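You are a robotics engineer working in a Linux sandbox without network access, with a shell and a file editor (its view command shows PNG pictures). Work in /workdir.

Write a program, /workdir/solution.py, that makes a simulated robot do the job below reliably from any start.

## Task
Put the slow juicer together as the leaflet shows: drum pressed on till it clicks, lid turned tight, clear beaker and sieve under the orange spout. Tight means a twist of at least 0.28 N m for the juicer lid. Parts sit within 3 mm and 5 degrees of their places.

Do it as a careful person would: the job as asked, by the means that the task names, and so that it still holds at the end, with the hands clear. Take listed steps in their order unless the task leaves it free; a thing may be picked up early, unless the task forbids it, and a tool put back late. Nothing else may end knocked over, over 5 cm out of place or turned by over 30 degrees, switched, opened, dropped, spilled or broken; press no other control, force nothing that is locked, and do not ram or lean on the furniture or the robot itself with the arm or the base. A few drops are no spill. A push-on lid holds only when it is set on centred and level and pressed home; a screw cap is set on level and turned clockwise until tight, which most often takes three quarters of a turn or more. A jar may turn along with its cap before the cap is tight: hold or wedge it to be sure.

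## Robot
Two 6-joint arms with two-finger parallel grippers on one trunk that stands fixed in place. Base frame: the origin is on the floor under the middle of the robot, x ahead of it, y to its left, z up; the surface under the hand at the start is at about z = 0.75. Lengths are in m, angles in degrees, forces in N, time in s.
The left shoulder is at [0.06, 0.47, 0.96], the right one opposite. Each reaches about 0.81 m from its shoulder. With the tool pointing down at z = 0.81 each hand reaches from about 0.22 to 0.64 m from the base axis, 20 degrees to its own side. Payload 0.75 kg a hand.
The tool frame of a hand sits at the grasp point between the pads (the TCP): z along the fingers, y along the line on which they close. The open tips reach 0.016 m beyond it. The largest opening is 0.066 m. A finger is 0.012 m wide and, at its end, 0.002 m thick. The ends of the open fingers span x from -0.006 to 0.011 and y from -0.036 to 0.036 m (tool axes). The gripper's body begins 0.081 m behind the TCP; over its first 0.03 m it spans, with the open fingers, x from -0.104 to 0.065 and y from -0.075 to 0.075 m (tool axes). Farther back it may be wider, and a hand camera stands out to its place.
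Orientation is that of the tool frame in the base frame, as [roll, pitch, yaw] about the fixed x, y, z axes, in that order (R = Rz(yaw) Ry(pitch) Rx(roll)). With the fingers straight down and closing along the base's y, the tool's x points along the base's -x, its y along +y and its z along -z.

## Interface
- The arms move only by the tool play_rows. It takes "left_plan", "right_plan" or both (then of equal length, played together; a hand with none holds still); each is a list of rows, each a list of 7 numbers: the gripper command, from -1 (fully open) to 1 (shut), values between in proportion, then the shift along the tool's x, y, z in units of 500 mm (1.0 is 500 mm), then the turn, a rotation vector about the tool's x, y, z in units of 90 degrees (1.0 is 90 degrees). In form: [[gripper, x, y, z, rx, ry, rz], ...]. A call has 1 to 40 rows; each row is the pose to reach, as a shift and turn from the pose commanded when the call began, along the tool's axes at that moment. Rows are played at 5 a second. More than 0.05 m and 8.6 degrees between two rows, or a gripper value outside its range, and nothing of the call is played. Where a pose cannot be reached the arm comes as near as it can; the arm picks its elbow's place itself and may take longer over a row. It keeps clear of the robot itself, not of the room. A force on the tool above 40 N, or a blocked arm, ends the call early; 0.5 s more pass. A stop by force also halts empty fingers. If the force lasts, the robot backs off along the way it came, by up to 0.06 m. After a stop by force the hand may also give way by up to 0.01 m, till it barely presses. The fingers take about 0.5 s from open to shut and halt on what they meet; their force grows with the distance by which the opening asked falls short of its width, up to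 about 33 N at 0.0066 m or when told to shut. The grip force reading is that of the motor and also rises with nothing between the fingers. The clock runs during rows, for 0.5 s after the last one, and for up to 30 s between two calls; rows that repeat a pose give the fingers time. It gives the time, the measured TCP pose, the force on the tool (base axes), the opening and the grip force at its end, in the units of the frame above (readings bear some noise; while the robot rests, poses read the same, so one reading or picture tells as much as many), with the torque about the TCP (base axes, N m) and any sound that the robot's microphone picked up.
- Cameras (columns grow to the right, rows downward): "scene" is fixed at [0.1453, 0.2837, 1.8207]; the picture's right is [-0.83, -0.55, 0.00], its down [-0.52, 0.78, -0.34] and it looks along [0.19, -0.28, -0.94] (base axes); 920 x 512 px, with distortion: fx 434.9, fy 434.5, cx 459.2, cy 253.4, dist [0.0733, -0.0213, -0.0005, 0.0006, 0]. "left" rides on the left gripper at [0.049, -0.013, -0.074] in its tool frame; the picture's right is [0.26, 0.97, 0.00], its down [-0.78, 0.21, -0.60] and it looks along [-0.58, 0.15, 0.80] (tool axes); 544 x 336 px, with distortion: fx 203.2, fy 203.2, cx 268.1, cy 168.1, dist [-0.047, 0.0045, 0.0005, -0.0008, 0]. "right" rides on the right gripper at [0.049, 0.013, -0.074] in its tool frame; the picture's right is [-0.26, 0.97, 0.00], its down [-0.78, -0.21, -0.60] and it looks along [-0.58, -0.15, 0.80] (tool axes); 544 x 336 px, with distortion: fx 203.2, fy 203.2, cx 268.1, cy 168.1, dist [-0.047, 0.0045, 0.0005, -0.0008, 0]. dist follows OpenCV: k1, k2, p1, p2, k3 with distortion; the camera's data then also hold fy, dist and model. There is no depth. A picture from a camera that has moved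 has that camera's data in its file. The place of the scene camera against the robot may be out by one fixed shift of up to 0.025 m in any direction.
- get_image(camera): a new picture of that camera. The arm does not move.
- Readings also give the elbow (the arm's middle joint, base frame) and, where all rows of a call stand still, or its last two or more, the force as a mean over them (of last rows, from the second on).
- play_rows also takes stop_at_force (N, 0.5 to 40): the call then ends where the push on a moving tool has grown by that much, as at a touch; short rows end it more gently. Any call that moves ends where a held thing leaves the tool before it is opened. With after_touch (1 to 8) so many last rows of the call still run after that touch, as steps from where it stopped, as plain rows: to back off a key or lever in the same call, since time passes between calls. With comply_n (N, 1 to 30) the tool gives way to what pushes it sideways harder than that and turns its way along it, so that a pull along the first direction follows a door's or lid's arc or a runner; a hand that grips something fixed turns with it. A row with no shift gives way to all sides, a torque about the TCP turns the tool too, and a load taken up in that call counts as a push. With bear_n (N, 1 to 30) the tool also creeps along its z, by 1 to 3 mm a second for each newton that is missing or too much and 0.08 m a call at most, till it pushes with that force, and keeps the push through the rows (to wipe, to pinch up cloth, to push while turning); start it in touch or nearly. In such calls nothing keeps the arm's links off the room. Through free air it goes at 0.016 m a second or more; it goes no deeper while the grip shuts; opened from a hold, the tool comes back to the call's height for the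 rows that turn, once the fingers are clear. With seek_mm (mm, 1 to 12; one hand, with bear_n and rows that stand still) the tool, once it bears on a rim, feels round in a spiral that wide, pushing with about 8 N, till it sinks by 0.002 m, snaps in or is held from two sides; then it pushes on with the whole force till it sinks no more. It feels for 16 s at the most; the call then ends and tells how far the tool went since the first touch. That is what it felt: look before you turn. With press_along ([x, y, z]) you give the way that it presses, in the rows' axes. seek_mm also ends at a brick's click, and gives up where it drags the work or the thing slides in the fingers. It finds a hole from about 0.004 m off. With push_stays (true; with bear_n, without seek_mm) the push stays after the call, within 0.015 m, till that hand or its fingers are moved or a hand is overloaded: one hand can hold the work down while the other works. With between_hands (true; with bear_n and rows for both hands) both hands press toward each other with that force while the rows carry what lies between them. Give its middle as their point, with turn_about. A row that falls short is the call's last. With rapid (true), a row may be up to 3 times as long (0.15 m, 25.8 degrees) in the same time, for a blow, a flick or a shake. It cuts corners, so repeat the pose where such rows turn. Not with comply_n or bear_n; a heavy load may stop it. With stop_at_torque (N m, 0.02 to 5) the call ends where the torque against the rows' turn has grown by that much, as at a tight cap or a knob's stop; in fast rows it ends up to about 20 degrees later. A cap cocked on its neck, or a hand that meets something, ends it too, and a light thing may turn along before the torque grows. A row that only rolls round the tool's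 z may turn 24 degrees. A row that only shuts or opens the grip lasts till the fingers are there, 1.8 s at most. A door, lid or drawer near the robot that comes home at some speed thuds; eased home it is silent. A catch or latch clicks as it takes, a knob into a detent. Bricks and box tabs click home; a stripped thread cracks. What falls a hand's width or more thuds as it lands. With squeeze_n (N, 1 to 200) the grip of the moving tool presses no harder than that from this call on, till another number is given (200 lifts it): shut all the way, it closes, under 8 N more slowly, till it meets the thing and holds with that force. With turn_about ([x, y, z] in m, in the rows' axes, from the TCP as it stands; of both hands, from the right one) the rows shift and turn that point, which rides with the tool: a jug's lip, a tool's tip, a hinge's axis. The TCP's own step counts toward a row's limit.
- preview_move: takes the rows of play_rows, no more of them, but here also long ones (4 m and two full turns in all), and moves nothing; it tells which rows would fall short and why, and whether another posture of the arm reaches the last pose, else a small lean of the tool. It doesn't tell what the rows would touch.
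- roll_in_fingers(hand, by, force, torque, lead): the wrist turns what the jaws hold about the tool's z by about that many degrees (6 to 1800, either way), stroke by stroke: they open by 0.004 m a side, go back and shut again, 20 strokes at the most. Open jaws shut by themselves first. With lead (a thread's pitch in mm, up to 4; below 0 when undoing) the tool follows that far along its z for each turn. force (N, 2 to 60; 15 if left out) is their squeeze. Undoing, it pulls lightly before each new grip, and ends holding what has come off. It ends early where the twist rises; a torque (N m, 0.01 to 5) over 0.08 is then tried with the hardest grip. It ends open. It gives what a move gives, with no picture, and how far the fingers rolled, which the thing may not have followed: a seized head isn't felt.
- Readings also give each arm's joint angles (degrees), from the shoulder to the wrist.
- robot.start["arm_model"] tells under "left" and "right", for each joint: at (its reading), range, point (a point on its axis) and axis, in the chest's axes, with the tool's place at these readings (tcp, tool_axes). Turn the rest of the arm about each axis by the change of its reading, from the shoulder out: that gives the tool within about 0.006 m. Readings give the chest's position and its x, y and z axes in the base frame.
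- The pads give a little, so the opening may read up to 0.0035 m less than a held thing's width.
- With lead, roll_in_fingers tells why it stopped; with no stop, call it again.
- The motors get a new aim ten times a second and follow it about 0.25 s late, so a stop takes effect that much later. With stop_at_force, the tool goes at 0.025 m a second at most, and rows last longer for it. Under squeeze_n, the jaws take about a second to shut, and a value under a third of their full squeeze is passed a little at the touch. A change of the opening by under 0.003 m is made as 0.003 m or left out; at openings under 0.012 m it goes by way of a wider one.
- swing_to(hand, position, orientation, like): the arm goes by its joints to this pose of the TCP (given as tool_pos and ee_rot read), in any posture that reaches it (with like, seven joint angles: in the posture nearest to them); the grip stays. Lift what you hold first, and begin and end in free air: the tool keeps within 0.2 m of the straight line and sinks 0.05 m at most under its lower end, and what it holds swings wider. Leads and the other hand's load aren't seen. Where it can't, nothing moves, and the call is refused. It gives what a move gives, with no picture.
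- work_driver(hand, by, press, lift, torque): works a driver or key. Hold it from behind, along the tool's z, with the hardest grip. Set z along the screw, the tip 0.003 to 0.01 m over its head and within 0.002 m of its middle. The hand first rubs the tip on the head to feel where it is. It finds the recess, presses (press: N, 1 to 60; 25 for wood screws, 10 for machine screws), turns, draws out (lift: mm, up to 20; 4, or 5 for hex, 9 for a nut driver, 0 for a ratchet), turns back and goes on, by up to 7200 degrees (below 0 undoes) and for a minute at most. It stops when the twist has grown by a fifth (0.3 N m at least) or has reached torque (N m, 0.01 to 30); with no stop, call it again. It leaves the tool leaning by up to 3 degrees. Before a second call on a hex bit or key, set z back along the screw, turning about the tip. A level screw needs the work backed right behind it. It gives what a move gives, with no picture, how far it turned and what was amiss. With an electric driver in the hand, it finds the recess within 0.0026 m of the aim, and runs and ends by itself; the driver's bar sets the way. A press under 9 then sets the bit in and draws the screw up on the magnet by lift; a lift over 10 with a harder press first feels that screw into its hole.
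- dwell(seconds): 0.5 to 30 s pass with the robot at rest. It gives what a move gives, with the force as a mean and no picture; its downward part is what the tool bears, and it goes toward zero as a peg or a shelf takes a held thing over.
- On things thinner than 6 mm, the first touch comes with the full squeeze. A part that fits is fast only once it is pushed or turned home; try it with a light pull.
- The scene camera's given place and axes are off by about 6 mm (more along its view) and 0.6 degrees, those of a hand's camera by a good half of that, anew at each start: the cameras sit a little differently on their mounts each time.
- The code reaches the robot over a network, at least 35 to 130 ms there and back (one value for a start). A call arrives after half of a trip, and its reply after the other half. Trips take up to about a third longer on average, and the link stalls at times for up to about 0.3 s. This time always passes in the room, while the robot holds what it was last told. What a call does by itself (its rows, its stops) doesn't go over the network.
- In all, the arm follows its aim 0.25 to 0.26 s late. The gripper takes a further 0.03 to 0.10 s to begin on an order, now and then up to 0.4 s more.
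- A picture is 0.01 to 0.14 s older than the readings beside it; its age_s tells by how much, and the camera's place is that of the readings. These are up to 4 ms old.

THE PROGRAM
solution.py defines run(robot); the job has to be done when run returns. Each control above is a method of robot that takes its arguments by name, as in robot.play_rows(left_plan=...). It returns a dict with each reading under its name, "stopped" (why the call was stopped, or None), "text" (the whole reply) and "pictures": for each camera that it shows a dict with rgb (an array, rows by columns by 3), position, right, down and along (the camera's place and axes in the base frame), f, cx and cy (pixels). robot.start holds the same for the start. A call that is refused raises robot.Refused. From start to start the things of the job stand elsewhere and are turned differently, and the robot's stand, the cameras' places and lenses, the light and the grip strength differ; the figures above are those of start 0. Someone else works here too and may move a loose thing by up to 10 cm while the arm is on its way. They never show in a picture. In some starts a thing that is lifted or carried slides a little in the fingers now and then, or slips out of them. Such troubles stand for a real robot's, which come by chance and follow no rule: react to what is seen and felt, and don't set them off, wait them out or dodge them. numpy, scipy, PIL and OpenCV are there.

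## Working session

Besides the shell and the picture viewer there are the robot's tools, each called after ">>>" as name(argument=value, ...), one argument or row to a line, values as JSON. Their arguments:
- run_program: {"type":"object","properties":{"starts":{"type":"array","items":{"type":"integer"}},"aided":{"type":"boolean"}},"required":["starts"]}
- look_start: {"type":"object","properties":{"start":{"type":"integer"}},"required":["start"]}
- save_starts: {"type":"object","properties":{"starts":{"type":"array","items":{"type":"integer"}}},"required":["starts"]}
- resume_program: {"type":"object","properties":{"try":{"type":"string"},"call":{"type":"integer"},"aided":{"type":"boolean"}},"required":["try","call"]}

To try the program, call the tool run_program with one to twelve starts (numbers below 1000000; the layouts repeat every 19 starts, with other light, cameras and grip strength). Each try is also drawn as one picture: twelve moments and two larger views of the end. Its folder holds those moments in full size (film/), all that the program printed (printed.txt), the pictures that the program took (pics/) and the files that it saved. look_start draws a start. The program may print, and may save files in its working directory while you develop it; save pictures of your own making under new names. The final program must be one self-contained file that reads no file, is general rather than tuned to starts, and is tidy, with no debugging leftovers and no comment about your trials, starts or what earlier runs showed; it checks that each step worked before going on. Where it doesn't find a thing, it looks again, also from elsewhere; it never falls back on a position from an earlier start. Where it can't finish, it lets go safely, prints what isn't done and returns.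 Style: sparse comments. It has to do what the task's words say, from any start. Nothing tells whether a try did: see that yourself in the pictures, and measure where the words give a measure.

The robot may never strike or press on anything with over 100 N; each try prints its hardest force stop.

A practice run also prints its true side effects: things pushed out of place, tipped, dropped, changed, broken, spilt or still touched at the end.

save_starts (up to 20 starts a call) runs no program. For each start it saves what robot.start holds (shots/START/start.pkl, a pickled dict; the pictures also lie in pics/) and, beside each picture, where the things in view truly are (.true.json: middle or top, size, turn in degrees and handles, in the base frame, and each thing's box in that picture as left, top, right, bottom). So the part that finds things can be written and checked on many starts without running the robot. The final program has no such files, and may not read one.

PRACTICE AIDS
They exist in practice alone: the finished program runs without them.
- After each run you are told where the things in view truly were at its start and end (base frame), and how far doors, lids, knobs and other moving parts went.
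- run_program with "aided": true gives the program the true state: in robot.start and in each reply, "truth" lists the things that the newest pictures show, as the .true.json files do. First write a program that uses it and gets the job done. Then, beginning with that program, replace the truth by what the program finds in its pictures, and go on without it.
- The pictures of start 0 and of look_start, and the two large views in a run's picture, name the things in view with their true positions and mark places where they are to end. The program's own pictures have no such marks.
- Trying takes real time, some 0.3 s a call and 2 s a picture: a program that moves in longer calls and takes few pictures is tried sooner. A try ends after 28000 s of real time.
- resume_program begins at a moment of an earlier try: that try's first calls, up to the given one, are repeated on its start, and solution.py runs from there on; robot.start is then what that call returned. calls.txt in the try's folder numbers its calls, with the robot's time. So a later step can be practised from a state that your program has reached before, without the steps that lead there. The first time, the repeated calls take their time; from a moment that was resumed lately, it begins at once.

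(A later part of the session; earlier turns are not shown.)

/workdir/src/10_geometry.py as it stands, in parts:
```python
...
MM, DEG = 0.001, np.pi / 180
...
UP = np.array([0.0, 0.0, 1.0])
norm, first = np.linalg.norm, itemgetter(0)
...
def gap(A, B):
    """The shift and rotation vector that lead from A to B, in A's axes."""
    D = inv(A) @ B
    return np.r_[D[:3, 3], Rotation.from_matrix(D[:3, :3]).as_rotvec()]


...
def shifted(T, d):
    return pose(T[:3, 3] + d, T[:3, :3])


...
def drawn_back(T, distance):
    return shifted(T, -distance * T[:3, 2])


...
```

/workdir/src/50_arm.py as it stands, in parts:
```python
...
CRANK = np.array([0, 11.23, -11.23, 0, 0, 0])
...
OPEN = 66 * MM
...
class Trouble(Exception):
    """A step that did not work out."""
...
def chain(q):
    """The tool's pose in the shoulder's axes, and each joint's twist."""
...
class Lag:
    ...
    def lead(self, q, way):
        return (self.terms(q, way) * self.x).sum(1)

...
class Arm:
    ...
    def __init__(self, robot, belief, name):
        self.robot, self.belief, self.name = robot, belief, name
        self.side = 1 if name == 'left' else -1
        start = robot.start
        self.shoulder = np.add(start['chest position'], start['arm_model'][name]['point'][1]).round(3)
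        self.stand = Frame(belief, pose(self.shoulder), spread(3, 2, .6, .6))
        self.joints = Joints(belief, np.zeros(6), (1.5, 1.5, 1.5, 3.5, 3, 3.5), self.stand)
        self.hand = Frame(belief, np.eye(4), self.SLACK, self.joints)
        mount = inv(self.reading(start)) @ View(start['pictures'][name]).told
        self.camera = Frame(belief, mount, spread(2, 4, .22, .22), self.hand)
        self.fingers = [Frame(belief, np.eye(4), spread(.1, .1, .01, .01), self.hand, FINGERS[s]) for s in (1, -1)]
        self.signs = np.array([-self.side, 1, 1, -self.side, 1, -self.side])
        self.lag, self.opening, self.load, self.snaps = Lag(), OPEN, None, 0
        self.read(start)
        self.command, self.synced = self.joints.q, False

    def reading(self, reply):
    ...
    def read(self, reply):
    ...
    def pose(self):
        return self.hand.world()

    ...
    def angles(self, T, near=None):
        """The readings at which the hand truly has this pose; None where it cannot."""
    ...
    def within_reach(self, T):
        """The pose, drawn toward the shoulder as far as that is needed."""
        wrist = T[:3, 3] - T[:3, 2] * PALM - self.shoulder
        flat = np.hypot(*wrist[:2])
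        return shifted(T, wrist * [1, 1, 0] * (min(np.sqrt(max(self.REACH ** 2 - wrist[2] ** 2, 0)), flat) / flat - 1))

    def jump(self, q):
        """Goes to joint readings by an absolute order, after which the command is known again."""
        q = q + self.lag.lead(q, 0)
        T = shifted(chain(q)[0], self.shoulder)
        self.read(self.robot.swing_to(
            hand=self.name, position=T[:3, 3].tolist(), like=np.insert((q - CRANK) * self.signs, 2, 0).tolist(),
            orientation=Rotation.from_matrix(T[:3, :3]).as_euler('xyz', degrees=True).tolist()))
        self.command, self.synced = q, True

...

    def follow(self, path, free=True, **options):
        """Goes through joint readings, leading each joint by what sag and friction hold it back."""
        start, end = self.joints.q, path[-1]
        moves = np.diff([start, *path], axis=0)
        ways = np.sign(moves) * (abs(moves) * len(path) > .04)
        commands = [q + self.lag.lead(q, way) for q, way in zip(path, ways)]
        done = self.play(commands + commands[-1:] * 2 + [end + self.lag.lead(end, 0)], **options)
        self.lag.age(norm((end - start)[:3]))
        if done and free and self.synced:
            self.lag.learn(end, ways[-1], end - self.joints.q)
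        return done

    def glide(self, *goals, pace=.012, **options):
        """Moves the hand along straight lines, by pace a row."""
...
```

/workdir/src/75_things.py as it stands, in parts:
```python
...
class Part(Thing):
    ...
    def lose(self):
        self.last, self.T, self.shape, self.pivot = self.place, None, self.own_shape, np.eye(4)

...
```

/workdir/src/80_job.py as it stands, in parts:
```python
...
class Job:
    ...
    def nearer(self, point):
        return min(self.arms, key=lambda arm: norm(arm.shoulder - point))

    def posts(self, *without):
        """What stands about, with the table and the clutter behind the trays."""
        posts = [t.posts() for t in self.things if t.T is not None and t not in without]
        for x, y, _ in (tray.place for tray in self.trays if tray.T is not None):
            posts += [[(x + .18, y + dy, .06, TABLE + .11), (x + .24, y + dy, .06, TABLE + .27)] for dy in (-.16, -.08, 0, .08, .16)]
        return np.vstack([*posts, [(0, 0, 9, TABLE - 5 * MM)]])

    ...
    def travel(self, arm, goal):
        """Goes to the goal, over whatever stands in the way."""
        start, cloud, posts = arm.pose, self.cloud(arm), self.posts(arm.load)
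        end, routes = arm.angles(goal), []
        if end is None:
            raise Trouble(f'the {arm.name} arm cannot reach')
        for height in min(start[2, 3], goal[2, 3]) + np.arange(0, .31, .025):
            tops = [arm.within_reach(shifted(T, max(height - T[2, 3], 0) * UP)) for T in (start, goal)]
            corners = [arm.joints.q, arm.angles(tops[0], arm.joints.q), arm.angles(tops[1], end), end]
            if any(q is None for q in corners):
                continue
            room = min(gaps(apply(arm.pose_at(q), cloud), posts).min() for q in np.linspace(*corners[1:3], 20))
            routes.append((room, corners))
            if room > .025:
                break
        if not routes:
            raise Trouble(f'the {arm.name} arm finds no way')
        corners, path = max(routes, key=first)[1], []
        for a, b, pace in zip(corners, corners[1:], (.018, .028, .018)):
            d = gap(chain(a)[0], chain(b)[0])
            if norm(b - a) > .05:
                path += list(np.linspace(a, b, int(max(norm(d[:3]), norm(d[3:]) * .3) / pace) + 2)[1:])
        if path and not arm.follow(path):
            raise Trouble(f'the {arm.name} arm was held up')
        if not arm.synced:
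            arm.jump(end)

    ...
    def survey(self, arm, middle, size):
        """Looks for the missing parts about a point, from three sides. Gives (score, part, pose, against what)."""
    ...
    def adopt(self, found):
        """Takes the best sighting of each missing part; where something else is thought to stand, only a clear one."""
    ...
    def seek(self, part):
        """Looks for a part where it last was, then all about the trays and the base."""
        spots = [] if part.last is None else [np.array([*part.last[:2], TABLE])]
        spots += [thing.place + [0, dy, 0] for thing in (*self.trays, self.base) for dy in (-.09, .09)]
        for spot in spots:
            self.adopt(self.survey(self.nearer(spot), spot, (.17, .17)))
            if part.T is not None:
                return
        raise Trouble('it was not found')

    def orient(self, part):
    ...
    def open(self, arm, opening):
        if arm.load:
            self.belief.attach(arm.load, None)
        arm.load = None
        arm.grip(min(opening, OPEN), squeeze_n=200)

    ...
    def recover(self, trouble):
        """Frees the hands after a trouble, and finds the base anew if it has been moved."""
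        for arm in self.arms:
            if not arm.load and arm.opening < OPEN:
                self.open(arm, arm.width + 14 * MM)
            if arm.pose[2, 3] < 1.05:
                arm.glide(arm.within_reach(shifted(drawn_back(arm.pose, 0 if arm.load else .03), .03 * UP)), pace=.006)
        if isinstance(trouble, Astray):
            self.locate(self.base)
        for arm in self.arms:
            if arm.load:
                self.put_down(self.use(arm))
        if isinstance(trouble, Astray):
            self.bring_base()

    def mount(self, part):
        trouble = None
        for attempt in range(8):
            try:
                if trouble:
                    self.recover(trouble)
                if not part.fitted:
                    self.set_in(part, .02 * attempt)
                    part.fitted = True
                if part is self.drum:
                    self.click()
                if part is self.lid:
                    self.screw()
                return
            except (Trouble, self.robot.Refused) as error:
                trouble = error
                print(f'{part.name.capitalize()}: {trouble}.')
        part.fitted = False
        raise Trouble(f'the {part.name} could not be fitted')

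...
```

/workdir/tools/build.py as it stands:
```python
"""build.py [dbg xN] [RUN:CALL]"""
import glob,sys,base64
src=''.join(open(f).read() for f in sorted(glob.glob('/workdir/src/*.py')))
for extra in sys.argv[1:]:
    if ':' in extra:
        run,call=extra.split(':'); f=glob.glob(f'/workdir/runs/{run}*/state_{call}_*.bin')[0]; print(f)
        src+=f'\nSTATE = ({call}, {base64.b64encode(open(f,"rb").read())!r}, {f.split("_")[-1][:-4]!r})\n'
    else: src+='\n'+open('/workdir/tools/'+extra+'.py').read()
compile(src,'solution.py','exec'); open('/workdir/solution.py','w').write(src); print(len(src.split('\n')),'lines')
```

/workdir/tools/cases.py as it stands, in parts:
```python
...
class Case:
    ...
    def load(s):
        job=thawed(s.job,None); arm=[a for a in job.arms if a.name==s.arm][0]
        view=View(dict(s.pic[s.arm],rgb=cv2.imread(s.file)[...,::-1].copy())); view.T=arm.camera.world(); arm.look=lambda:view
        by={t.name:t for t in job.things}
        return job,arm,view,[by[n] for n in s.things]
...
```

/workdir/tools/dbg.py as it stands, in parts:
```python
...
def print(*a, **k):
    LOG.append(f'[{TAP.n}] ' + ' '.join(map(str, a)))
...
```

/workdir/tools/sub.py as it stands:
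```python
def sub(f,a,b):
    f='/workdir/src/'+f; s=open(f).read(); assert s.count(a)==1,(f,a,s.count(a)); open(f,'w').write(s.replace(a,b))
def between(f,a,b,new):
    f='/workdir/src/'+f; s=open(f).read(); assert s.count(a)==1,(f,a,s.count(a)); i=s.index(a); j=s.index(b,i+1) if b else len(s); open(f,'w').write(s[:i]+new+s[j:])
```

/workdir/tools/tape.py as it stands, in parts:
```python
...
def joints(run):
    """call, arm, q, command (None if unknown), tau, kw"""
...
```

View /workdir/view/m.png

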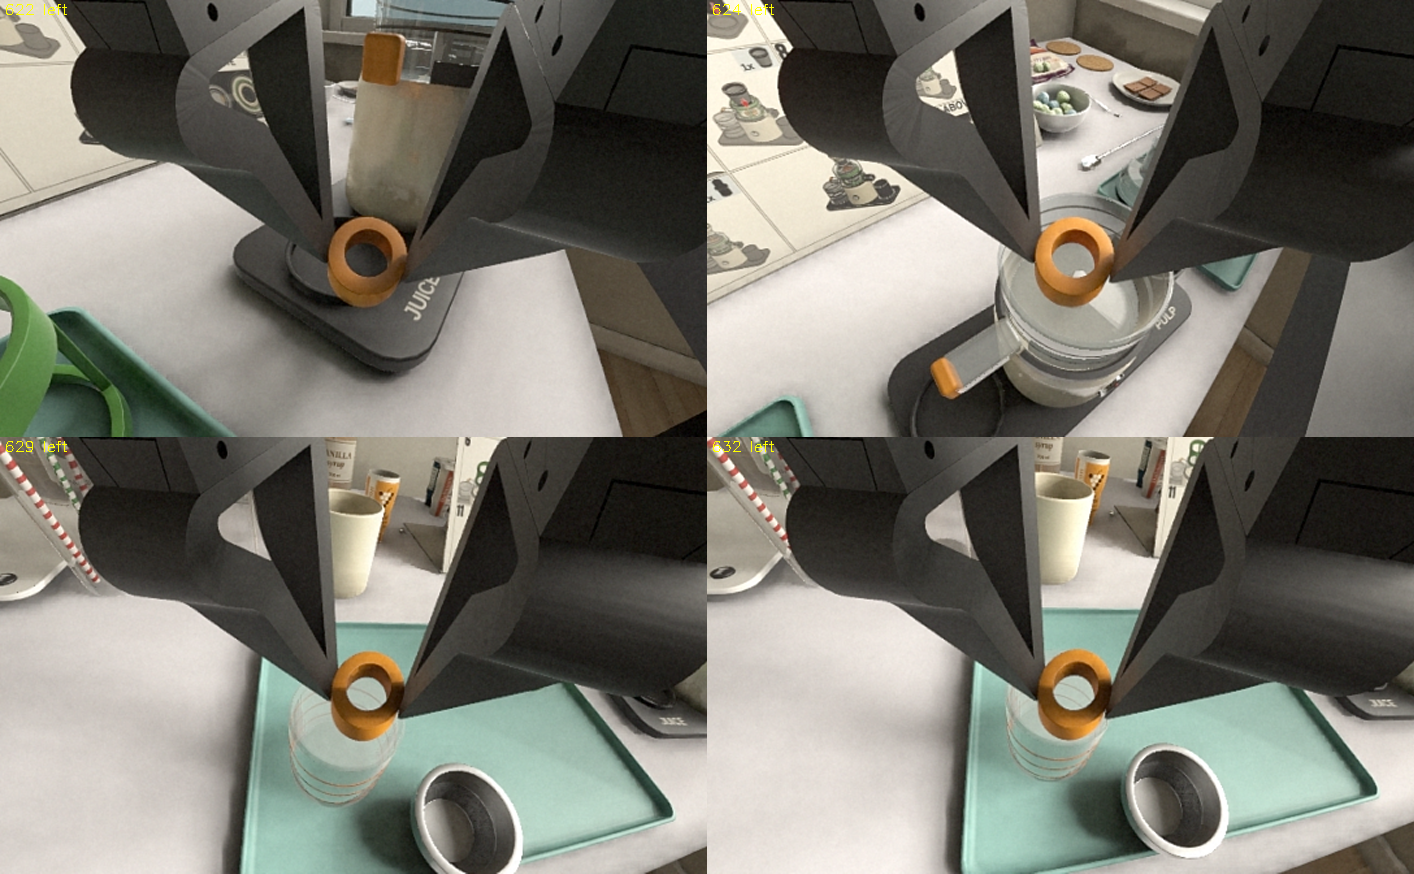

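```bash
cd /workdir/tools; PYTHONPATH=. python3 - <<'EOF'
from sub import *
between('50_arm.py', "    def jump(self, q):", "    def follow(self", '''    def order(self, control, command, **arguments):
        """Calls a control that is to end at this joint command. False if the call was cut short."""
        try:
            reply = control(**arguments)
        except self.robot.Refused as refusal:
            raise Trouble(f'the {self.name} arm refused to move ({refusal})')
        self.read(reply)
        self.command, self.blocked = command, bool(reply['stopped'])
        cut = self.blocked or 'now the measured' in reply['text'] or 'out of reach' in reply['text']
        if cut:
            self.command, self.synced = self.joints.q + self.lag.lead(self.joints.q, 0), False
        if self.load and ('left the tool' in reply['text'] or self.width < self.load.width - 10 * MM):
            self.load.lose()
            self.load = None
            raise Trouble('it slipped out of the fingers')
        return not cut

    def jump(self, q):
        """Goes to joint readings by an absolute order, after which the command is known again."""
        q = q + self.lag.lead(q, 0)
        T, self.synced = shifted(chain(q)[0], self.shoulder), True
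        return self.order(self.robot.swing_to, q, hand=self.name, position=T[:3, 3].tolist(),
                          orientation=Rotation.from_matrix(T[:3, :3]).as_euler('xyz', degrees=True).tolist(),
                          like=np.insert((q - CRANK) * self.signs, 2, 0).tolist())

    def play(self, commands, **options):
        """Plays joint commands as rows, split where they are too long. False if the call was cut short."""
        path = [self.command]
        for q in commands:
            d = gap(chain(path[-1])[0], chain(q)[0])
            count = int(max(norm(d[:3]) / .036, norm(d[3:]) / DEG / 6, abs(q - path[-1]).max() / 9)) + 1
            path += list(np.linspace(path[-1], q, count + 1)[1:])
        grip = float(np.clip(1 - 2 * self.opening / OPEN, -1, 1))
        for k in range(1, len(path), 40):
            origin, part = chain(self.command)[0], path[k:k + 40]
            rows = [[grip, *(gap(origin, chain(q)[0]) / ([.5] * 3 + [np.pi / 2] * 3)).tolist()] for q in part]
            if not self.order(self.robot.play_rows, part[-1], **{self.name + '_plan': rows}, **options):
                return False
        return True

''')
sub('50_arm.py', "T, self.synced = shifted(chain(q)[0], self.shoulder), True\n        return self.order(self.robot.swing_to, q, hand=self.name, position=T[:3, 3].tolist(),\n                          orientation=Rotation.from_matrix(T[:3, :3]).as_euler('xyz', degrees=True).tolist(),\n                          like=np.insert((q - CRANK) * self.signs, 2, 0).tolist())",
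 "T = shifted(chain(q)[0], self.shoulder)\n        self.synced = self.order(self.robot.swing_to, q, hand=self.name, position=T[:3, 3].tolist(),\n                                 orientation=Rotation.from_matrix(T[:3, :3]).as_euler('xyz', degrees=True).tolist(),\n                                 like=np.insert((q - CRANK) * self.signs, 2, 0).tolist())\n        return self.synced")
sub('50_arm.py', "self.command, self.synced = self.joints.q, False\n", "self.command, self.synced, self.blocked = self.joints.q, False, False\n")
sub('80_job.py', '''        if path and not arm.follow(path):
            raise Trouble(f'the {arm.name} arm was held up')
''', '''        if path and not arm.follow(path) and (arm.blocked or not all(map(arm.jump, corners[1:]))):
            raise Trouble(f'the {arm.name} arm was held up')
''')
sub('80_job.py', '''        """What stands about, with the table and the clutter behind the trays."""
        posts = [t.posts() for t in self.things if t.T is not None and t not in without]
''', '''        """What stands about, with the table, the shoulders and the clutter behind the trays."""
        posts = [t.posts() for t in self.things if t.T is not None and t not in without]
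        posts += [[(*arm.shoulder[:2], .07, arm.shoulder[2] + .05)] for arm in self.arms]
''')
sub('80_job.py', '''            if arm.pose[2, 3] < 1.05:
                arm.glide(arm.within_reach(shifted(drawn_back(arm.pose, 0 if arm.load else .03), .03 * UP)), pace=.006)
''', '''            q = arm.angles(arm.within_reach(shifted(drawn_back(arm.pose, 0 if arm.load else .03), .03 * UP)), arm.joints.q)
            if arm.pose[2, 3] < 1.05 and q is not None:
                arm.follow(np.linspace(arm.joints.q, q, 10)[1:])
''')
sub('80_job.py', '''            self.adopt(self.survey(self.nearer(spot), spot, (.17, .17)))
''', '''            try:
                self.adopt(self.survey(self.nearer(spot), spot, (.17, .17)))
            except Trouble as trouble:
                print(f'While looking for the {part.name}: {trouble}.')
''')
sub('80_job.py', "except (Trouble, self.robot.Refused) as error:", "except Trouble as error:")
EOF
cd ..; grep -n "swing_to" runs/050_start93/log.txt | head; python3 - <<'EOF'
import pickle
start,first,calls,log=pickle.load(open('/workdir/runs/050_start93/tape.pkl','rb'))
print([ (k+1,c[2]['stopped']) for k,c in enumerate(calls) if c[0]=='swing_to'])
EOF
grep -h "call [12] says" runs/050*/log.txt | head -3; cat tools/cases.py | head -40
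```

```text
[(1, None), (2, None), (94, None)]
"""load see() cases with the current src"""
import glob,pickle,sys,cv2,os
os.environ.setdefault('OMP_NUM_THREADS','1')
sys.path.insert(0,'/workdir/tools')
from pm import picfiles
G={'__name__':'sol'}
exec(''.join(open(f).read() for f in sorted(glob.glob('/workdir/src/*.py'))),G)
_d=open('/workdir/tools/dbg.py').read()
exec('import pickle,zlib\n'+_d[_d.index('def mm('):_d.index('def checkpoint')],G)
globals().update({k:v for k,v in G.items() if not k.startswith('__')})
np.set_printoptions(precision=2,suppress=True,linewidth=200)
class Case:
    def __init__(s,d,c,pics,F): s.__dict__.update(c); s.d=d; s.tag=d.split('start')[-1]; s.pic=pics; s.file=F
    def load(s):
        job=thawed(s.job,None); arm=[a for a in job.arms if a.name==s.arm][0]
        view=View(dict(s.pic[s.arm],rgb=cv2.imread(s.file)[...,::-1].copy())); view.T=arm.camera.world(); arm.look=lambda:view
        by={t.name:t for t in job.things}
        return job,arm,view,[by[n] for n in s.things]
def cases(pat,who=None,first=None):
    for f in sorted(glob.glob(f'/workdir/runs/{pat}*/cases.pkl')):
        d=os.path.dirname(f); _,n0,calls,_=pickle.load(open(d+'/tape.pkl','rb')); F=picfiles(d)
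        for c in pickle.load(open(f,'rb')):
            if (who is None or c['who'] in who) and (first is None or c['things'][0] in first): yield Case(d,c,calls[c['n']-1-n0][3],F[c['n']])
def draw(view,job,things,scale=2.5,crop=None):
    im=cv2.resize((255*(view.rgb[...,::-1]/255.)**.8).astype(np.uint8),None,fx=scale,fy=scale,interpolation=cv2.INTER_CUBIC); B=job.belief.bodies()
    for k,t in enumerate(things):
        for p in view.trace(t.shape,t.world(),B)[2]: cv2.circle(im,tuple(((p+.5)*scale-.5).round().astype(int)),1,[(0,0,255),(0,255,255),(255,0,0),(255,0,255)][min(k,1)],-1)
    if crop:
        c=(view.project(apply(things[0].world(),things[0].shape.middle))*scale).astype(int); h=int(crop*scale)
        im=cv2.copyMakeBorder(im,h,h,h,h,0)[c[1]:c[1]+2*h,c[0]:c[0]+2*h]
    return im[::-1,::-1].copy()
```

```bash
cd /workdir; python3 tools/build.py dbg
```

```text
1730 lines
```

>>> run_program(
  starts=[96,97,98,99,100,101,102,103,104,105,106,107],
  aided=true,
)

```text
start 96: the program ran to its end; ended at 977 s after 496 calls; force stops 0; side effects: none; picture: runs/054_start96/film.png
truly, at the start (base frame, m): slow juicer base middle [0.6, 0.055, 0.813], turned -90.0 degrees; green wiper cage middle [0.549, 0.258, 0.781], turned -90.0 degrees; clear juice beaker middle [0.437, 0.464, 0.786], turned -90.0 degrees; froth sieve middle [0.437, 0.37, 0.769], turned -90.0 degrees; orange seal middle [0.437, 0.288, 0.759], turned -90.0 degrees; cone strainer middle [0.531, -0.292, 0.786], turned -91.0 degrees; black pulp beaker middle [0.531, -0.386, 0.786], turned -91.0 degrees; brown auger middle [0.414, -0.175, 0.788], turned -91.0 degrees; cream feed cone middle [0.42, -0.267, 0.771], turned -91.0 degrees; black pusher middle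 [0.419, -0.361, 0.79], turned -91.0 degrees; juicing drum middle [0.549, 0.415, 0.779], turned -90.0 degrees; juicer lid middle [0.526, -0.182, 0.796], turned -91.0 degrees; right juicer tray middle [0.475, -0.275, 0.756], turned -91.0 degrees; left juicer tray middle [0.495, 0.36, 0.756], turned -90.0 degrees; bar spoon middle [0.625, -0.31, 0.754], turned 88.0 degrees
truly, at the end (base frame, m): slow juicer base middle [0.453, 0.043, 0.813], turned -87.0 degrees; green wiper cage middle [0.454, 0.043, 0.883], turned -123.0 degrees; clear juice beaker middle [0.447, 0.136, 0.794], turned -120.0 degrees; froth sieve middle [0.446, 0.136, 0.819], turned -99.0 degrees; orange seal middle [0.453, 0.043, 0.86], turned -110.0 degrees; cone strainer middle [0.453, 0.042, 0.888], turned -80.0 degrees; black pulp beaker middle [0.459, -0.051, 0.794], turned -42.0 degrees; brown auger middle [0.453, 0.043, 0.9], turned -101.0 degrees; cream feed cone middle [0.453, 0.043, 0.979], turned -45.0 degrees; black pusher middle [0.453, 0.043, 0.975], turned -40.0 degrees; juicing drum middle [0.453, 0.044, 0.875], turned -86.0 degrees; juicer lid middle [0.453, 0.043, 0.932], turned -150.0 degrees; left juicer tray middle [0.495, 0.36, 0.756], turned -90.0 degrees
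truly, parts that move: window handle turns from 0 (shut) to 90 (open) degrees: 0 at the start, 0 to 0 on the way, 0 at the end
[423] The lid is tight: 0.89 N m after 100 degrees.
[494] The juicer is put together.

start 97: the program ran to its end; ended at 938 s after 479 calls; force stops 0; side effects: none; picture: runs/054_start97/film.png
truly, at the start (base frame, m): slow juicer base middle [0.55, 0.005, 0.813], turned -90.0 degrees; green wiper cage middle [0.483, 0.223, 0.781], turned -92.0 degrees; clear juice beaker middle [0.38, 0.434, 0.786], turned -92.0 degrees; froth sieve middle [0.376, 0.34, 0.769], turned -92.0 degrees; orange seal middle [0.372, 0.258, 0.759], turned -92.0 degrees; cone strainer middle [0.489, -0.337, 0.786], turned -93.0 degrees; black pulp beaker middle [0.484, -0.431, 0.786], turned -93.0 degrees; brown auger middle [0.378, -0.214, 0.788], turned -93.0 degrees; cream feed cone middle [0.379, -0.307, 0.771], turned -93.0 degrees; black pusher middle [0.373, -0.4, 0.79], turned -93.0 degrees; juicing drum middle [0.49, 0.38, 0.779], turned -92.0 degrees; juicer lid middle [0.49, -0.227, 0.796], turned -93.0 degrees; right juicer tray middle [0.434, -0.318, 0.756], turned -93.0 degrees; left juicer tray middle [0.433, 0.327, 0.756], turned -92.0 degrees; bar spoon middle [0.575, -0.36, 0.754], turned 88.0 degrees
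truly, at the end (base frame, m): slow juicer base middle [0.411, 0.003, 0.813], turned -89.0 degrees; green wiper cage middle [0.413, 0.003, 0.883], turned -115.0 degrees; clear juice beaker middle [0.41, 0.098, 0.794], turned -122.0 degrees; froth sieve middle [0.411, 0.097, 0.819], turned -95.0 degrees; orange seal middle [0.412, 0.003, 0.86], turned -119.0 degrees; cone strainer middle [0.413, 0.003, 0.888], turned -59.0 degrees; black pulp beaker middle [0.413, -0.091, 0.794], turned -43.0 degrees; brown auger middle [0.411, 0.003, 0.9], turned -83.0 degrees; cream feed cone middle [0.412, 0.003, 0.979], turned -43.0 degrees; black pusher middle [0.412, 0.003, 0.975], turned -23.0 degrees; juicing drum middle [0.411, 0.004, 0.875], turned -89.0 degrees; juicer lid middle [0.411, 0.003, 0.932], turned -148.0 degrees; right juicer tray middle [0.434, -0.318, 0.756], turned -93.0 degrees; left juicer tray middle [0.433, 0.327, 0.756], turned -92.0 degrees; paper straw middle [0.595, 0.63, 0.858], turned 145.0 degrees; paper straw middle [0.602, 0.636, 0.858], turned 134.0 degrees
truly, parts that move: window handle turns from 0 (shut) to 90 (open) degrees: 0 at the start, 0 to 0 on the way, 0 at the end
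[406] The lid is tight: 1.20 N m after 108 degrees.
[477] The juicer is put together.

start 98: the program ran to its end; ended at 1115 s after 533 calls; force stops 0; side effects: none; picture: runs/054_start98/film.png
truly, at the start (base frame, m): slow juicer base middle [0.5, 0.005, 0.813], turned -90.0 degrees; green wiper cage middle [0.449, 0.208, 0.781], turned -90.0 degrees; clear juice beaker middle [0.337, 0.414, 0.786], turned -90.0 degrees; froth sieve middle [0.337, 0.32, 0.769], turned -90.0 degrees; orange seal middle [0.337, 0.238, 0.759], turned -90.0 degrees; cone strainer middle [0.441, -0.321, 0.786], turned -88.0 degrees; black pulp beaker middle [0.445, -0.415, 0.786], turned -88.0 degrees; brown auger middle [0.319, -0.21, 0.788], turned -88.0 degrees; cream feed cone middle [0.328, -0.301, 0.771], turned -88.0 degrees; black pusher middle [0.332, -0.395, 0.79], turned -88.0 degrees; juicing drum middle [0.449, 0.365, 0.779], turned -90.0 degrees; juicer lid middle [0.431, -0.211, 0.796], turned -88.0 degrees; right juicer tray middle [0.385, -0.307, 0.756], turned -88.0 degrees; left juicer tray middle [0.395, 0.31, 0.756], turned -90.0 degrees; bar spoon middle [0.525, -0.36, 0.754], turned 88.0 degrees; blue ice cream ball middle [0.613, -0.27, 0.779], turned -10.0 degrees
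truly, at the end (base frame, m): slow juicer base middle [0.373, -0.005, 0.813], turned -91.0 degrees; green wiper cage middle [0.373, -0.006, 0.883], turned -120.0 degrees; clear juice beaker middle [0.373, 0.089, 0.794], turned -105.0 degrees; froth sieve middle [0.373, 0.089, 0.819], turned -158.0 degrees; cone strainer middle [0.372, -0.006, 0.888], turned -48.0 degrees; black pulp beaker middle [0.371, -0.099, 0.794], turned -57.0 degrees; brown auger middle [0.372, -0.006, 0.9], turned -57.0 degrees; cream feed cone middle [0.373, -0.005, 0.979], turned -44.0 degrees; black pusher middle [0.374, -0.005, 0.975], turned -8.0 degrees; juicing drum middle [0.373, -0.004, 0.875], turned -90.0 degrees; juicer lid middle [0.373, -0.005, 0.932], turned 167.0 degrees; right juicer tray middle [0.385, -0.307, 0.756], turned -88.0 degrees; paper straw middle [0.545, 0.63, 0.858], turned 145.0 degrees; left juicer tray middle [0.395, 0.31, 0.756], turned -90.0 degrees; paper straw middle [0.573, 0.581, 0.858], turned -84.0 degrees; paper straw middle [0.552, 0.636, 0.858], turned 134.0 degrees
[375] Lid: the base is not where it was.
[465] The lid is tight: 1.31 N m after 108 degrees.
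[531] The juicer is put together.

start 99: the program ran to its end; ended at 937 s after 482 calls; force stops 0; side effects: none; picture: runs/054_start99/film.png
truly, at the start (base frame, m): slow juicer base middle [0.5, 0.005, 0.813], turned -90.0 degrees; green wiper cage middle [0.443, 0.236, 0.781], turned -89.0 degrees; clear juice beaker middle [0.329, 0.44, 0.786], turned -89.0 degrees; froth sieve middle [0.33, 0.346, 0.769], turned -89.0 degrees; orange seal middle [0.331, 0.264, 0.759], turned -89.0 degrees; cone strainer middle [0.451, -0.316, 0.786], turned -90.0 degrees; black pulp beaker middle [0.451, -0.41, 0.786], turned -90.0 degrees; brown auger middle [0.333, -0.2, 0.788], turned -90.0 degrees; cream feed cone middle [0.339, -0.292, 0.771], turned -90.0 degrees; black pusher middle [0.339, -0.386, 0.79], turned -90.0 degrees; juicing drum middle [0.441, 0.393, 0.779], turned -89.0 degrees; juicer lid middle [0.445, -0.206, 0.796], turned -90.0 degrees; right juicer tray middle [0.395, -0.3, 0.756], turned -90.0 degrees; bar spoon middle [0.525, -0.36, 0.754], turned 88.0 degrees; blue ice cream ball middle [0.613, -0.27, 0.779], turned -10.0 degrees; green ice cream ball middle [0.628, -0.283, 0.767], turned 150.0 degrees
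truly, at the end (base frame, m): slow juicer base middle [0.359, 0.019, 0.813], turned -89.0 degrees; green wiper cage middle [0.358, 0.018, 0.883], turned -120.0 degrees; clear juice beaker middle [0.358, 0.113, 0.794], turned -109.0 degrees; froth sieve middle [0.358, 0.114, 0.819], turned -83.0 degrees; orange seal middle [0.359, 0.018, 0.86], turned -106.0 degrees; cone strainer middle [0.358, 0.018, 0.888], turned -48.0 degrees; black pulp beaker middle [0.359, -0.075, 0.794], turned -60.0 degrees; brown auger middle [0.359, 0.019, 0.9], turned -70.0 degrees; cream feed cone middle [0.359, 0.019, 0.979], turned -45.0 degrees; black pusher middle [0.359, 0.02, 0.975], turned -79.0 degrees; juicing drum middle [0.359, 0.02, 0.875], turned -89.0 degrees; juicer lid middle [0.359, 0.019, 0.932], turned 167.0 degrees; left juicer tray middle [0.388, 0.337, 0.756], turned -89.0 degrees; paper straw middle [0.545, 0.63, 0.858], turned 145.0 degrees; paper straw middle [0.573, 0.581, 0.858], turned -84.0 degrees; right juicer tray middle [0.395, -0.3, 0.756], turned -90.0 degrees
[412] The lid is tight: 1.10 N m after 108 degrees.
[480] The juicer is put together.

start 100: the program ran to its end; ended at 950 s after 485 calls; force stops 0; side effects: none; picture: runs/054_start100/film.png
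truly, at the start (base frame, m): slow juicer base middle [0.55, 0.005, 0.813], turned -90.0 degrees; green wiper cage middle [0.499, 0.208, 0.781], turned -90.0 degrees; clear juice beaker middle [0.387, 0.414, 0.786], turned -90.0 degrees; froth sieve middle [0.387, 0.32, 0.769], turned -90.0 degrees; orange seal middle [0.387, 0.238, 0.759], turned -90.0 degrees; cone strainer middle [0.496, -0.321, 0.786], turned -90.0 degrees; black pulp beaker middle [0.496, -0.415, 0.786], turned -90.0 degrees; brown auger middle [0.378, -0.205, 0.788], turned -90.0 degrees; cream feed cone middle [0.384, -0.297, 0.771], turned -90.0 degrees; black pusher middle [0.384, -0.391, 0.79], turned -90.0 degrees; juicing drum middle [0.499, 0.365, 0.779], turned -90.0 degrees; juicer lid middle [0.49, -0.211, 0.796], turned -90.0 degrees; right juicer tray middle [0.44, -0.305, 0.756], turned -90.0 degrees; bar spoon middle [0.575, -0.36, 0.754], turned 88.0 degrees; blue ice cream ball middle [0.663, -0.27, 0.779], turned -10.0 degrees; green ice cream ball middle [0.681, -0.238, 0.779], turned -50.0 degrees
truly, at the end (base frame, m): slow juicer base middle [0.406, 0.005, 0.813], turned -77.0 degrees; green wiper cage middle [0.407, 0.005, 0.883], turned -115.0 degrees; clear juice beaker middle [0.384, 0.097, 0.794], turned -110.0 degrees; froth sieve middle [0.384, 0.097, 0.819], turned -91.0 degrees; orange seal middle [0.406, 0.005, 0.86], turned -110.0 degrees; cone strainer middle [0.407, 0.005, 0.888], turned -50.0 degrees; black pulp beaker middle [0.428, -0.087, 0.794], turned -31.0 degrees; brown auger middle [0.406, 0.005, 0.9], turned -80.0 degrees; cream feed cone middle [0.406, 0.005, 0.979], turned -43.0 degrees; black pusher middle [0.406, 0.004, 0.975], turned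 -80.0 degrees; juicing drum middle [0.406, 0.006, 0.875], turned -76.0 degrees; juicer lid middle [0.406, 0.005, 0.932], turned 180.0 degrees; left juicer tray middle [0.445, 0.31, 0.756], turned -90.0 degrees; right juicer tray middle [0.44, -0.305, 0.756], turned -90.0 degrees; paper straw middle [0.595, 0.63, 0.858], turned 145.0 degrees
truly, parts that move: window handle turns from 0 (shut) to 90 (open) degrees: 0 at the start, 0 to 0 on the way, 0 at the end
[410] The lid is tight: 0.87 N m after 96 degrees.
[483] The juicer is put together.

start 101: the program ran to its end; ended at 947 s after 486 calls; force stops 0; side effects: none; picture: runs/054_start101/film.png
truly, at the start (base frame, m): slow juicer base middle [0.6, -0.045, 0.813], turned -90.0 degrees; green wiper cage middle [0.531, 0.167, 0.781], turned -92.0 degrees; clear juice beaker middle [0.427, 0.378, 0.786], turned -92.0 degrees; froth sieve middle [0.423, 0.284, 0.769], turned -92.0 degrees; orange seal middle [0.42, 0.202, 0.759], turned -92.0 degrees; cone strainer middle [0.54, -0.367, 0.786], turned -87.0 degrees; black pulp beaker middle [0.545, -0.461, 0.786], turned -87.0 degrees; brown auger middle [0.417, -0.257, 0.788], turned -87.0 degrees; cream feed cone middle [0.427, -0.349, 0.771], turned -87.0 degrees; black pusher middle [0.432, -0.442, 0.79], turned -87.0 degrees; juicing drum middle [0.537, 0.324, 0.779], turned -92.0 degrees; juicer lid middle [0.529, -0.257, 0.796], turned -87.0 degrees; right juicer tray middle [0.484, -0.354, 0.756], turned -87.0 degrees; left juicer tray middle [0.481, 0.272, 0.756], turned -92.0 degrees
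truly, at the end (base frame, m): slow juicer base middle [0.441, -0.039, 0.813], turned -89.0 degrees; green wiper cage middle [0.441, -0.039, 0.883], turned -134.0 degrees; clear juice beaker middle [0.438, 0.054, 0.794], turned -122.0 degrees; froth sieve middle [0.438, 0.053, 0.819], turned -132.0 degrees; orange seal middle [0.441, -0.039, 0.86], turned -140.0 degrees; cone strainer middle [0.44, -0.039, 0.888], turned -49.0 degrees; black pulp beaker middle [0.444, -0.133, 0.794], turned -27.0 degrees; brown auger middle [0.441, -0.04, 0.9], turned -67.0 degrees; cream feed cone middle [0.441, -0.039, 0.979], turned -26.0 degrees; black pusher middle [0.442, -0.038, 0.975], turned -67.0 degrees; juicing drum middle [0.441, -0.038, 0.875], turned -88.0 degrees; juicer lid middle [0.441, -0.039, 0.932], turned -167.0 degrees; window handle middle [0.346, -0.799, 1.287], turned to 0.0 degrees (shut 0.0, open 90.0); right juicer tray middle [0.484, -0.354, 0.756], turned -87.0 degrees
truly, parts that move: window handle turns from 0 (shut) to 90 (open) degrees: 0 at the start, 0 to 0 on the way, 0 at the end
[411] The lid is tight: 0.81 N m after 96 degrees.
[484] The juicer is put together.

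start 102: the program ran to its end; ended at 995 s after 488 calls; force stops 0; side effects: none; picture: runs/054_start102/film.png
truly, at the start (base frame, m): slow juicer base middle [0.547, -0.097, 0.813], turned -90.0 degrees; green wiper cage middle [0.479, 0.129, 0.781], turned -94.0 degrees; clear juice beaker middle [0.381, 0.342, 0.786], turned -94.0 degrees; froth sieve middle [0.374, 0.248, 0.769], turned -94.0 degrees; orange seal middle [0.369, 0.167, 0.759], turned -94.0 degrees; cone strainer middle [0.492, -0.423, 0.786], turned -91.0 degrees; black pulp beaker middle [0.49, -0.517, 0.786], turned -91.0 degrees; brown auger middle [0.376, -0.305, 0.788], turned -91.0 degrees; cream feed cone middle [0.38, -0.397, 0.771], turned -91.0 degrees; black pusher middle [0.379, -0.491, 0.79], turned -91.0 degrees; juicing drum middle [0.489, 0.286, 0.779], turned -94.0 degrees; juicer lid middle [0.488, -0.313, 0.796], turned -91.0 degrees; left juicer tray middle [0.432, 0.235, 0.756], turned -94.0 degrees; right juicer tray middle [0.436, -0.406, 0.756], turned -91.0 degrees; mug middle [0.62, 0.295, 0.797], turned 110.0 degrees; juicer leaflet middle [0.755, -0.095, 0.883], turned -90.0 degrees
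truly, at the end (base frame, m): slow juicer base middle [0.384, -0.086, 0.813], turned -98.0 degrees; green wiper cage middle [0.384, -0.086, 0.883], turned -134.0 degrees; clear juice beaker middle [0.398, 0.007, 0.794], turned -113.0 degrees; froth sieve middle [0.399, 0.007, 0.819], turned -142.0 degrees; orange seal middle [0.384, -0.086, 0.86], turned -148.0 degrees; cone strainer middle [0.383, -0.087, 0.888], turned -55.0 degrees; black pulp beaker middle [0.37, -0.179, 0.794], turned -41.0 degrees; brown auger middle [0.384, -0.086, 0.9], turned -82.0 degrees; cream feed cone middle [0.384, -0.086, 0.979], turned -29.0 degrees; black pusher middle [0.384, -0.087, 0.975], turned -12.0 degrees; juicing drum middle [0.384, -0.085, 0.875], turned -99.0 degrees; juicer lid middle [0.384, -0.086, 0.932], turned 165.0 degrees; right juicer tray middle [0.436, -0.406, 0.756], turned -91.0 degrees; window handle middle [0.296, -0.849, 1.287], turned to 0.0 degrees (shut 0.0, open 90.0)
truly, parts that move: window handle turns from 0 (shut) to 90 (open) degrees: 0 at the start, 0 to 0 on the way, 0 at the end
[411] The lid is tight: 0.92 N m after 108 degrees.
[486] The juicer is put together.

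start 103: the program ran to its end; ended at 975 s after 482 calls; force stops 0; side effects: none; picture: runs/054_start103/film.png
truly, at the start (base frame, m): slow juicer base middle [0.45, 0.005, 0.813], turned -90.0 degrees; green wiper cage middle [0.393, 0.227, 0.781], turned -88.0 degrees; clear juice beaker middle [0.274, 0.429, 0.786], turned -88.0 degrees; froth sieve middle [0.277, 0.335, 0.769], turned -88.0 degrees; orange seal middle [0.28, 0.253, 0.759], turned -88.0 degrees; cone strainer middle [0.401, -0.316, 0.786], turned -90.0 degrees; black pulp beaker middle [0.401, -0.41, 0.786], turned -90.0 degrees; brown auger middle [0.283, -0.2, 0.788], turned -90.0 degrees; cream feed cone middle [0.289, -0.292, 0.771], turned -90.0 degrees; black pusher middle [0.289, -0.386, 0.79], turned -90.0 degrees; juicing drum middle [0.388, 0.383, 0.779], turned -88.0 degrees; juicer lid middle [0.395, -0.206, 0.796], turned -90.0 degrees; bar spoon middle [0.475, -0.36, 0.754], turned 88.0 degrees; blue ice cream ball middle [0.563, -0.27, 0.779], turned -10.0 degrees; green ice cream ball middle [0.581, -0.238, 0.779], turned -50.0 degrees; green ice cream ball middle [0.578, -0.283, 0.767], turned 150.0 degrees
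truly, at the end (base frame, m): slow juicer base middle [0.351, 0.014, 0.813], turned -88.0 degrees; green wiper cage middle [0.352, 0.014, 0.883], turned -117.0 degrees; clear juice beaker middle [0.348, 0.109, 0.794], turned -88.0 degrees; froth sieve middle [0.348, 0.108, 0.819], turned -148.0 degrees; orange seal middle [0.352, 0.014, 0.86], turned -136.0 degrees; cone strainer middle [0.351, 0.013, 0.888], turned -42.0 degrees; black pulp beaker middle [0.355, -0.08, 0.794], turned -71.0 degrees; brown auger middle [0.351, 0.014, 0.9], turned -60.0 degrees; cream feed cone middle [0.351, 0.014, 0.979], turned -40.0 degrees; black pusher middle [0.352, 0.015, 0.975], turned -99.0 degrees; juicing drum middle [0.351, 0.015, 0.875], turned -88.0 degrees; juicer lid middle [0.351, 0.014, 0.932], turned -130.0 degrees; left juicer tray middle [0.336, 0.327, 0.756], turned -88.0 degrees; right juicer tray middle [0.345, -0.3, 0.756], turned -90.0 degrees; tall glass middle [0.54, 0.5, 0.825], turned -90.0 degrees; pint glass middle [0.52, 0.611, 0.825], turned -90.0 degrees
truly, parts that move: window handle turns from 0 (shut) to 90 (open) degrees: 0 at the start, 0 to 0 on the way, 0 at the end
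[196] Seal: it is not where it was.
[411] The lid is tight: 0.78 N m after 96 degrees.
[480] The juicer is put together.

start 104: the program ran to its end; ended at 947 s after 481 calls; force stops 0; side effects: none; picture: runs/054_start104/film.png
truly, at the start (base frame, m): slow juicer base middle [0.606, -0.046, 0.813], turned -88.0 degrees; green wiper cage middle [0.549, 0.158, 0.781], turned -90.0 degrees; clear juice beaker middle [0.437, 0.364, 0.786], turned -90.0 degrees; froth sieve middle [0.437, 0.27, 0.769], turned -90.0 degrees; orange seal middle [0.437, 0.188, 0.759], turned -90.0 degrees; cone strainer middle [0.533, -0.374, 0.786], turned -90.0 degrees; black pulp beaker middle [0.534, -0.468, 0.786], turned -90.0 degrees; brown auger middle [0.415, -0.259, 0.788], turned -90.0 degrees; cream feed cone middle [0.421, -0.351, 0.771], turned -90.0 degrees; black pusher middle [0.422, -0.445, 0.79], turned -90.0 degrees; juicing drum middle [0.549, 0.315, 0.779], turned -90.0 degrees; juicer lid middle [0.527, -0.264, 0.796], turned -90.0 degrees; left juicer tray middle [0.495, 0.26, 0.756], turned -90.0 degrees; right juicer tray middle [0.477, -0.359, 0.756], turned -90.0 degrees
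truly, at the end (base frame, m): slow juicer base middle [0.446, -0.053, 0.813], turned -93.0 degrees; green wiper cage middle [0.447, -0.054, 0.883], turned -129.0 degrees; clear juice beaker middle [0.451, 0.04, 0.794], turned -120.0 degrees; froth sieve middle [0.451, 0.04, 0.819], turned -130.0 degrees; orange seal middle [0.446, -0.054, 0.86], turned -132.0 degrees; cone strainer middle [0.447, -0.054, 0.888], turned -54.0 degrees; black pulp beaker middle [0.441, -0.146, 0.794], turned -40.0 degrees; brown auger middle [0.446, -0.053, 0.9], turned -69.0 degrees; cream feed cone middle [0.446, -0.053, 0.979], turned -40.0 degrees; black pusher middle [0.447, -0.053, 0.975], turned -10.0 degrees; juicing drum middle [0.446, -0.052, 0.875], turned -94.0 degrees; juicer lid middle [0.446, -0.053, 0.932], turned -130.0 degrees; window handle middle [0.346, -0.799, 1.287], turned to 0.0 degrees (shut 0.0, open 90.0); right juicer tray middle [0.477, -0.359, 0.756], turned -90.0 degrees
truly, parts that move: window handle turns from 0 (shut) to 90 (open) degrees: 0 at the start, 0 to 0 on the way, 0 at the end
[410] The lid is tight: 1.11 N m after 100 degrees.
[479] The juicer is put together.

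start 105: the program ran to its end; ended at 832 s after 391 calls; force stops 0; side effects: sj auger on the floor; picture: runs/054_start105/film.png
truly, at the start (base frame, m): slow juicer base middle [0.61, -0.048, 0.813], turned -88.0 degrees; green wiper cage middle [0.544, 0.17, 0.781], turned -87.0 degrees; clear juice beaker middle [0.422, 0.37, 0.786], turned -87.0 degrees; froth sieve middle [0.427, 0.276, 0.769], turned -87.0 degrees; orange seal middle [0.431, 0.194, 0.759], turned -87.0 degrees; cone strainer middle [0.544, -0.373, 0.786], turned -91.0 degrees; black pulp beaker middle [0.542, -0.467, 0.786], turned -91.0 degrees; brown auger middle [0.428, -0.255, 0.788], turned -91.0 degrees; cream feed cone middle [0.432, -0.347, 0.771], turned -91.0 degrees; black pusher middle [0.431, -0.441, 0.79], turned -91.0 degrees; juicing drum middle [0.537, 0.327, 0.779], turned -87.0 degrees; juicer lid middle [0.54, -0.263, 0.796], turned -91.0 degrees; right juicer tray middle [0.488, -0.356, 0.756], turned -91.0 degrees; bar spoon middle [0.625, -0.41, 0.754], turned 88.0 degrees; left juicer tray middle [0.485, 0.269, 0.756], turned -87.0 degrees; blue ice cream ball middle [0.713, -0.32, 0.779], turned -10.0 degrees
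truly, at the end (base frame, m): slow juicer base middle [0.444, -0.043, 0.813], turned -92.0 degrees; green wiper cage middle [0.443, -0.044, 0.883], turned -112.0 degrees; clear juice beaker middle [0.447, 0.05, 0.794], turned -157.0 degrees; froth sieve middle [0.446, 0.05, 0.819], turned -100.0 degrees; orange seal middle [0.444, -0.043, 0.86], turned -128.0 degrees; cone strainer middle [0.445, -0.043, 0.888], turned -55.0 degrees; black pulp beaker middle [0.441, -0.136, 0.794], turned -41.0 degrees; cream feed cone middle [0.432, -0.347, 0.771], turned -91.0 degrees; black pusher middle [0.431, -0.441, 0.79], turned -91.0 degrees; juicing drum middle [0.444, -0.042, 0.875], turned -93.0 degrees; juicer lid middle [0.54, -0.263, 0.796], turned -91.0 degrees; right juicer tray middle [0.488, -0.356, 0.756], turned -91.0 degrees
truly, parts that move: window handle turns from 0 (shut) to 90 (open) degrees: 0 at the start, 0 to 0 on the way, 0 at the end
[25] Base: the base is not where it was; looking again.
[305] Auger: it slipped out of the fingers.
[325] Auger: it slipped out of the fingers.
[354] Auger: it is out of reach.
[361] Auger: it is out of reach.
[368] Auger: it is out of reach.
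[375] Auger: it is out of reach.
[382] Auger: it is out of reach.
[389] Auger: it is out of reach.
[389] Stopped: the auger could not be fitted. Not fitted: auger, lid, feed cone, pusher.

start 106: the program ran to its end; ended at 946 s after 483 calls; force stops 0; side effects: none; picture: runs/054_start106/film.png
truly, at the start (base frame, m): slow juicer base middle [0.602, 0.056, 0.813], turned -92.0 degrees; green wiper cage middle [0.531, 0.266, 0.781], turned -92.0 degrees; clear juice beaker middle [0.427, 0.476, 0.786], turned -92.0 degrees; froth sieve middle [0.423, 0.382, 0.769], turned -92.0 degrees; orange seal middle [0.42, 0.3, 0.759], turned -92.0 degrees; cone strainer middle [0.539, -0.267, 0.786], turned -87.0 degrees; black pulp beaker middle [0.544, -0.361, 0.786], turned -87.0 degrees; brown auger middle [0.416, -0.157, 0.788], turned -87.0 degrees; cream feed cone middle [0.426, -0.248, 0.771], turned -87.0 degrees; black pusher middle [0.431, -0.342, 0.79], turned -87.0 degrees; juicing drum middle [0.537, 0.423, 0.779], turned -92.0 degrees; juicer lid middle [0.528, -0.157, 0.796], turned -87.0 degrees; left juicer tray middle [0.481, 0.37, 0.756], turned -92.0 degrees; right juicer tray middle [0.482, -0.254, 0.756], turned -87.0 degrees
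truly, at the end (base frame, m): slow juicer base middle [0.446, 0.061, 0.813], turned -92.0 degrees; green wiper cage middle [0.447, 0.061, 0.883], turned -127.0 degrees; clear juice beaker middle [0.45, 0.155, 0.794], turned -172.0 degrees; froth sieve middle [0.45, 0.155, 0.819], turned -165.0 degrees; orange seal middle [0.446, 0.061, 0.86], turned -114.0 degrees; cone strainer middle [0.446, 0.061, 0.888], turned -84.0 degrees; black pulp beaker middle [0.442, -0.034, 0.794], turned -37.0 degrees; brown auger middle [0.446, 0.061, 0.9], turned -107.0 degrees; cream feed cone middle [0.446, 0.061, 0.979], turned -47.0 degrees; black pusher middle [0.446, 0.061, 0.975], turned -36.0 degrees; juicing drum middle [0.446, 0.062, 0.875], turned -92.0 degrees; juicer lid middle [0.446, 0.061, 0.932], turned -137.0 degrees; left juicer tray middle [0.481, 0.37, 0.756], turned -92.0 degrees
truly, parts that move: window handle turns from 0 (shut) to 90 (open) degrees: 0 at the start, 0 to 0 on the way, 0 at the end
[410] The lid is tight: 1.16 N m after 96 degrees.
[481] The juicer is put together.

start 107: the program ran to its end; ended at 928 s after 480 calls; force stops 0; side effects: none; picture: runs/054_start107/film.png
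truly, at the start (base frame, m): slow juicer base middle [0.5, 0.055, 0.813], turned -90.0 degrees; green wiper cage middle [0.441, 0.268, 0.781], turned -92.0 degrees; clear juice beaker middle [0.334, 0.477, 0.786], turned -92.0 degrees; froth sieve middle [0.332, 0.383, 0.769], turned -92.0 degrees; orange seal middle [0.33, 0.301, 0.759], turned -92.0 degrees; cone strainer middle [0.436, -0.271, 0.786], turned -92.0 degrees; black pulp beaker middle [0.433, -0.365, 0.786], turned -92.0 degrees; brown auger middle [0.322, -0.152, 0.788], turned -92.0 degrees; cream feed cone middle [0.325, -0.244, 0.771], turned -92.0 degrees; black pusher middle [0.322, -0.338, 0.79], turned -92.0 degrees; juicing drum middle [0.445, 0.425, 0.779], turned -92.0 degrees; juicer lid middle [0.434, -0.161, 0.796], turned -92.0 degrees; right juicer tray middle [0.381, -0.254, 0.756], turned -92.0 degrees; bar spoon middle [0.525, -0.31, 0.754], turned 88.0 degrees; left juicer tray middle [0.39, 0.371, 0.756], turned -92.0 degrees; blue ice cream ball middle [0.613, -0.22, 0.779], turned -10.0 degrees
truly, at the end (base frame, m): slow juicer base middle [0.342, 0.057, 0.813], turned -89.0 degrees; green wiper cage middle [0.342, 0.056, 0.883], turned -126.0 degrees; clear juice beaker middle [0.34, 0.151, 0.794], turned -122.0 degrees; orange seal middle [0.342, 0.057, 0.86], turned -134.0 degrees; cone strainer middle [0.342, 0.055, 0.888], turned -44.0 degrees; black pulp beaker middle [0.343, -0.037, 0.794], turned -62.0 degrees; brown auger middle [0.342, 0.057, 0.9], turned -101.0 degrees; juicing drum middle [0.342, 0.058, 0.875], turned -90.0 degrees; juicer lid middle [0.342, 0.057, 0.932], turned 178.0 degrees; left juicer tray middle [0.39, 0.371, 0.756], turned -92.0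 degrees; paper straw middle [0.573, 0.631, 0.858], turned -84.0 degrees; paper straw middle [0.585, 0.635, 0.858], turned -50.0 degrees; right juicer tray middle [0.381, -0.254, 0.756], turned -92.0 degrees; paper straw middle [0.593, 0.641, 0.858], turned -37.0 degrees; mug middle [0.57, 0.445, 0.797], turned 110.0 degrees; tall glass middle [0.59, 0.55, 0.825], turned -90.0 degrees
[416] The lid is tight: 1.04 N m after 96 degrees.
[478] The juicer is put together.
```

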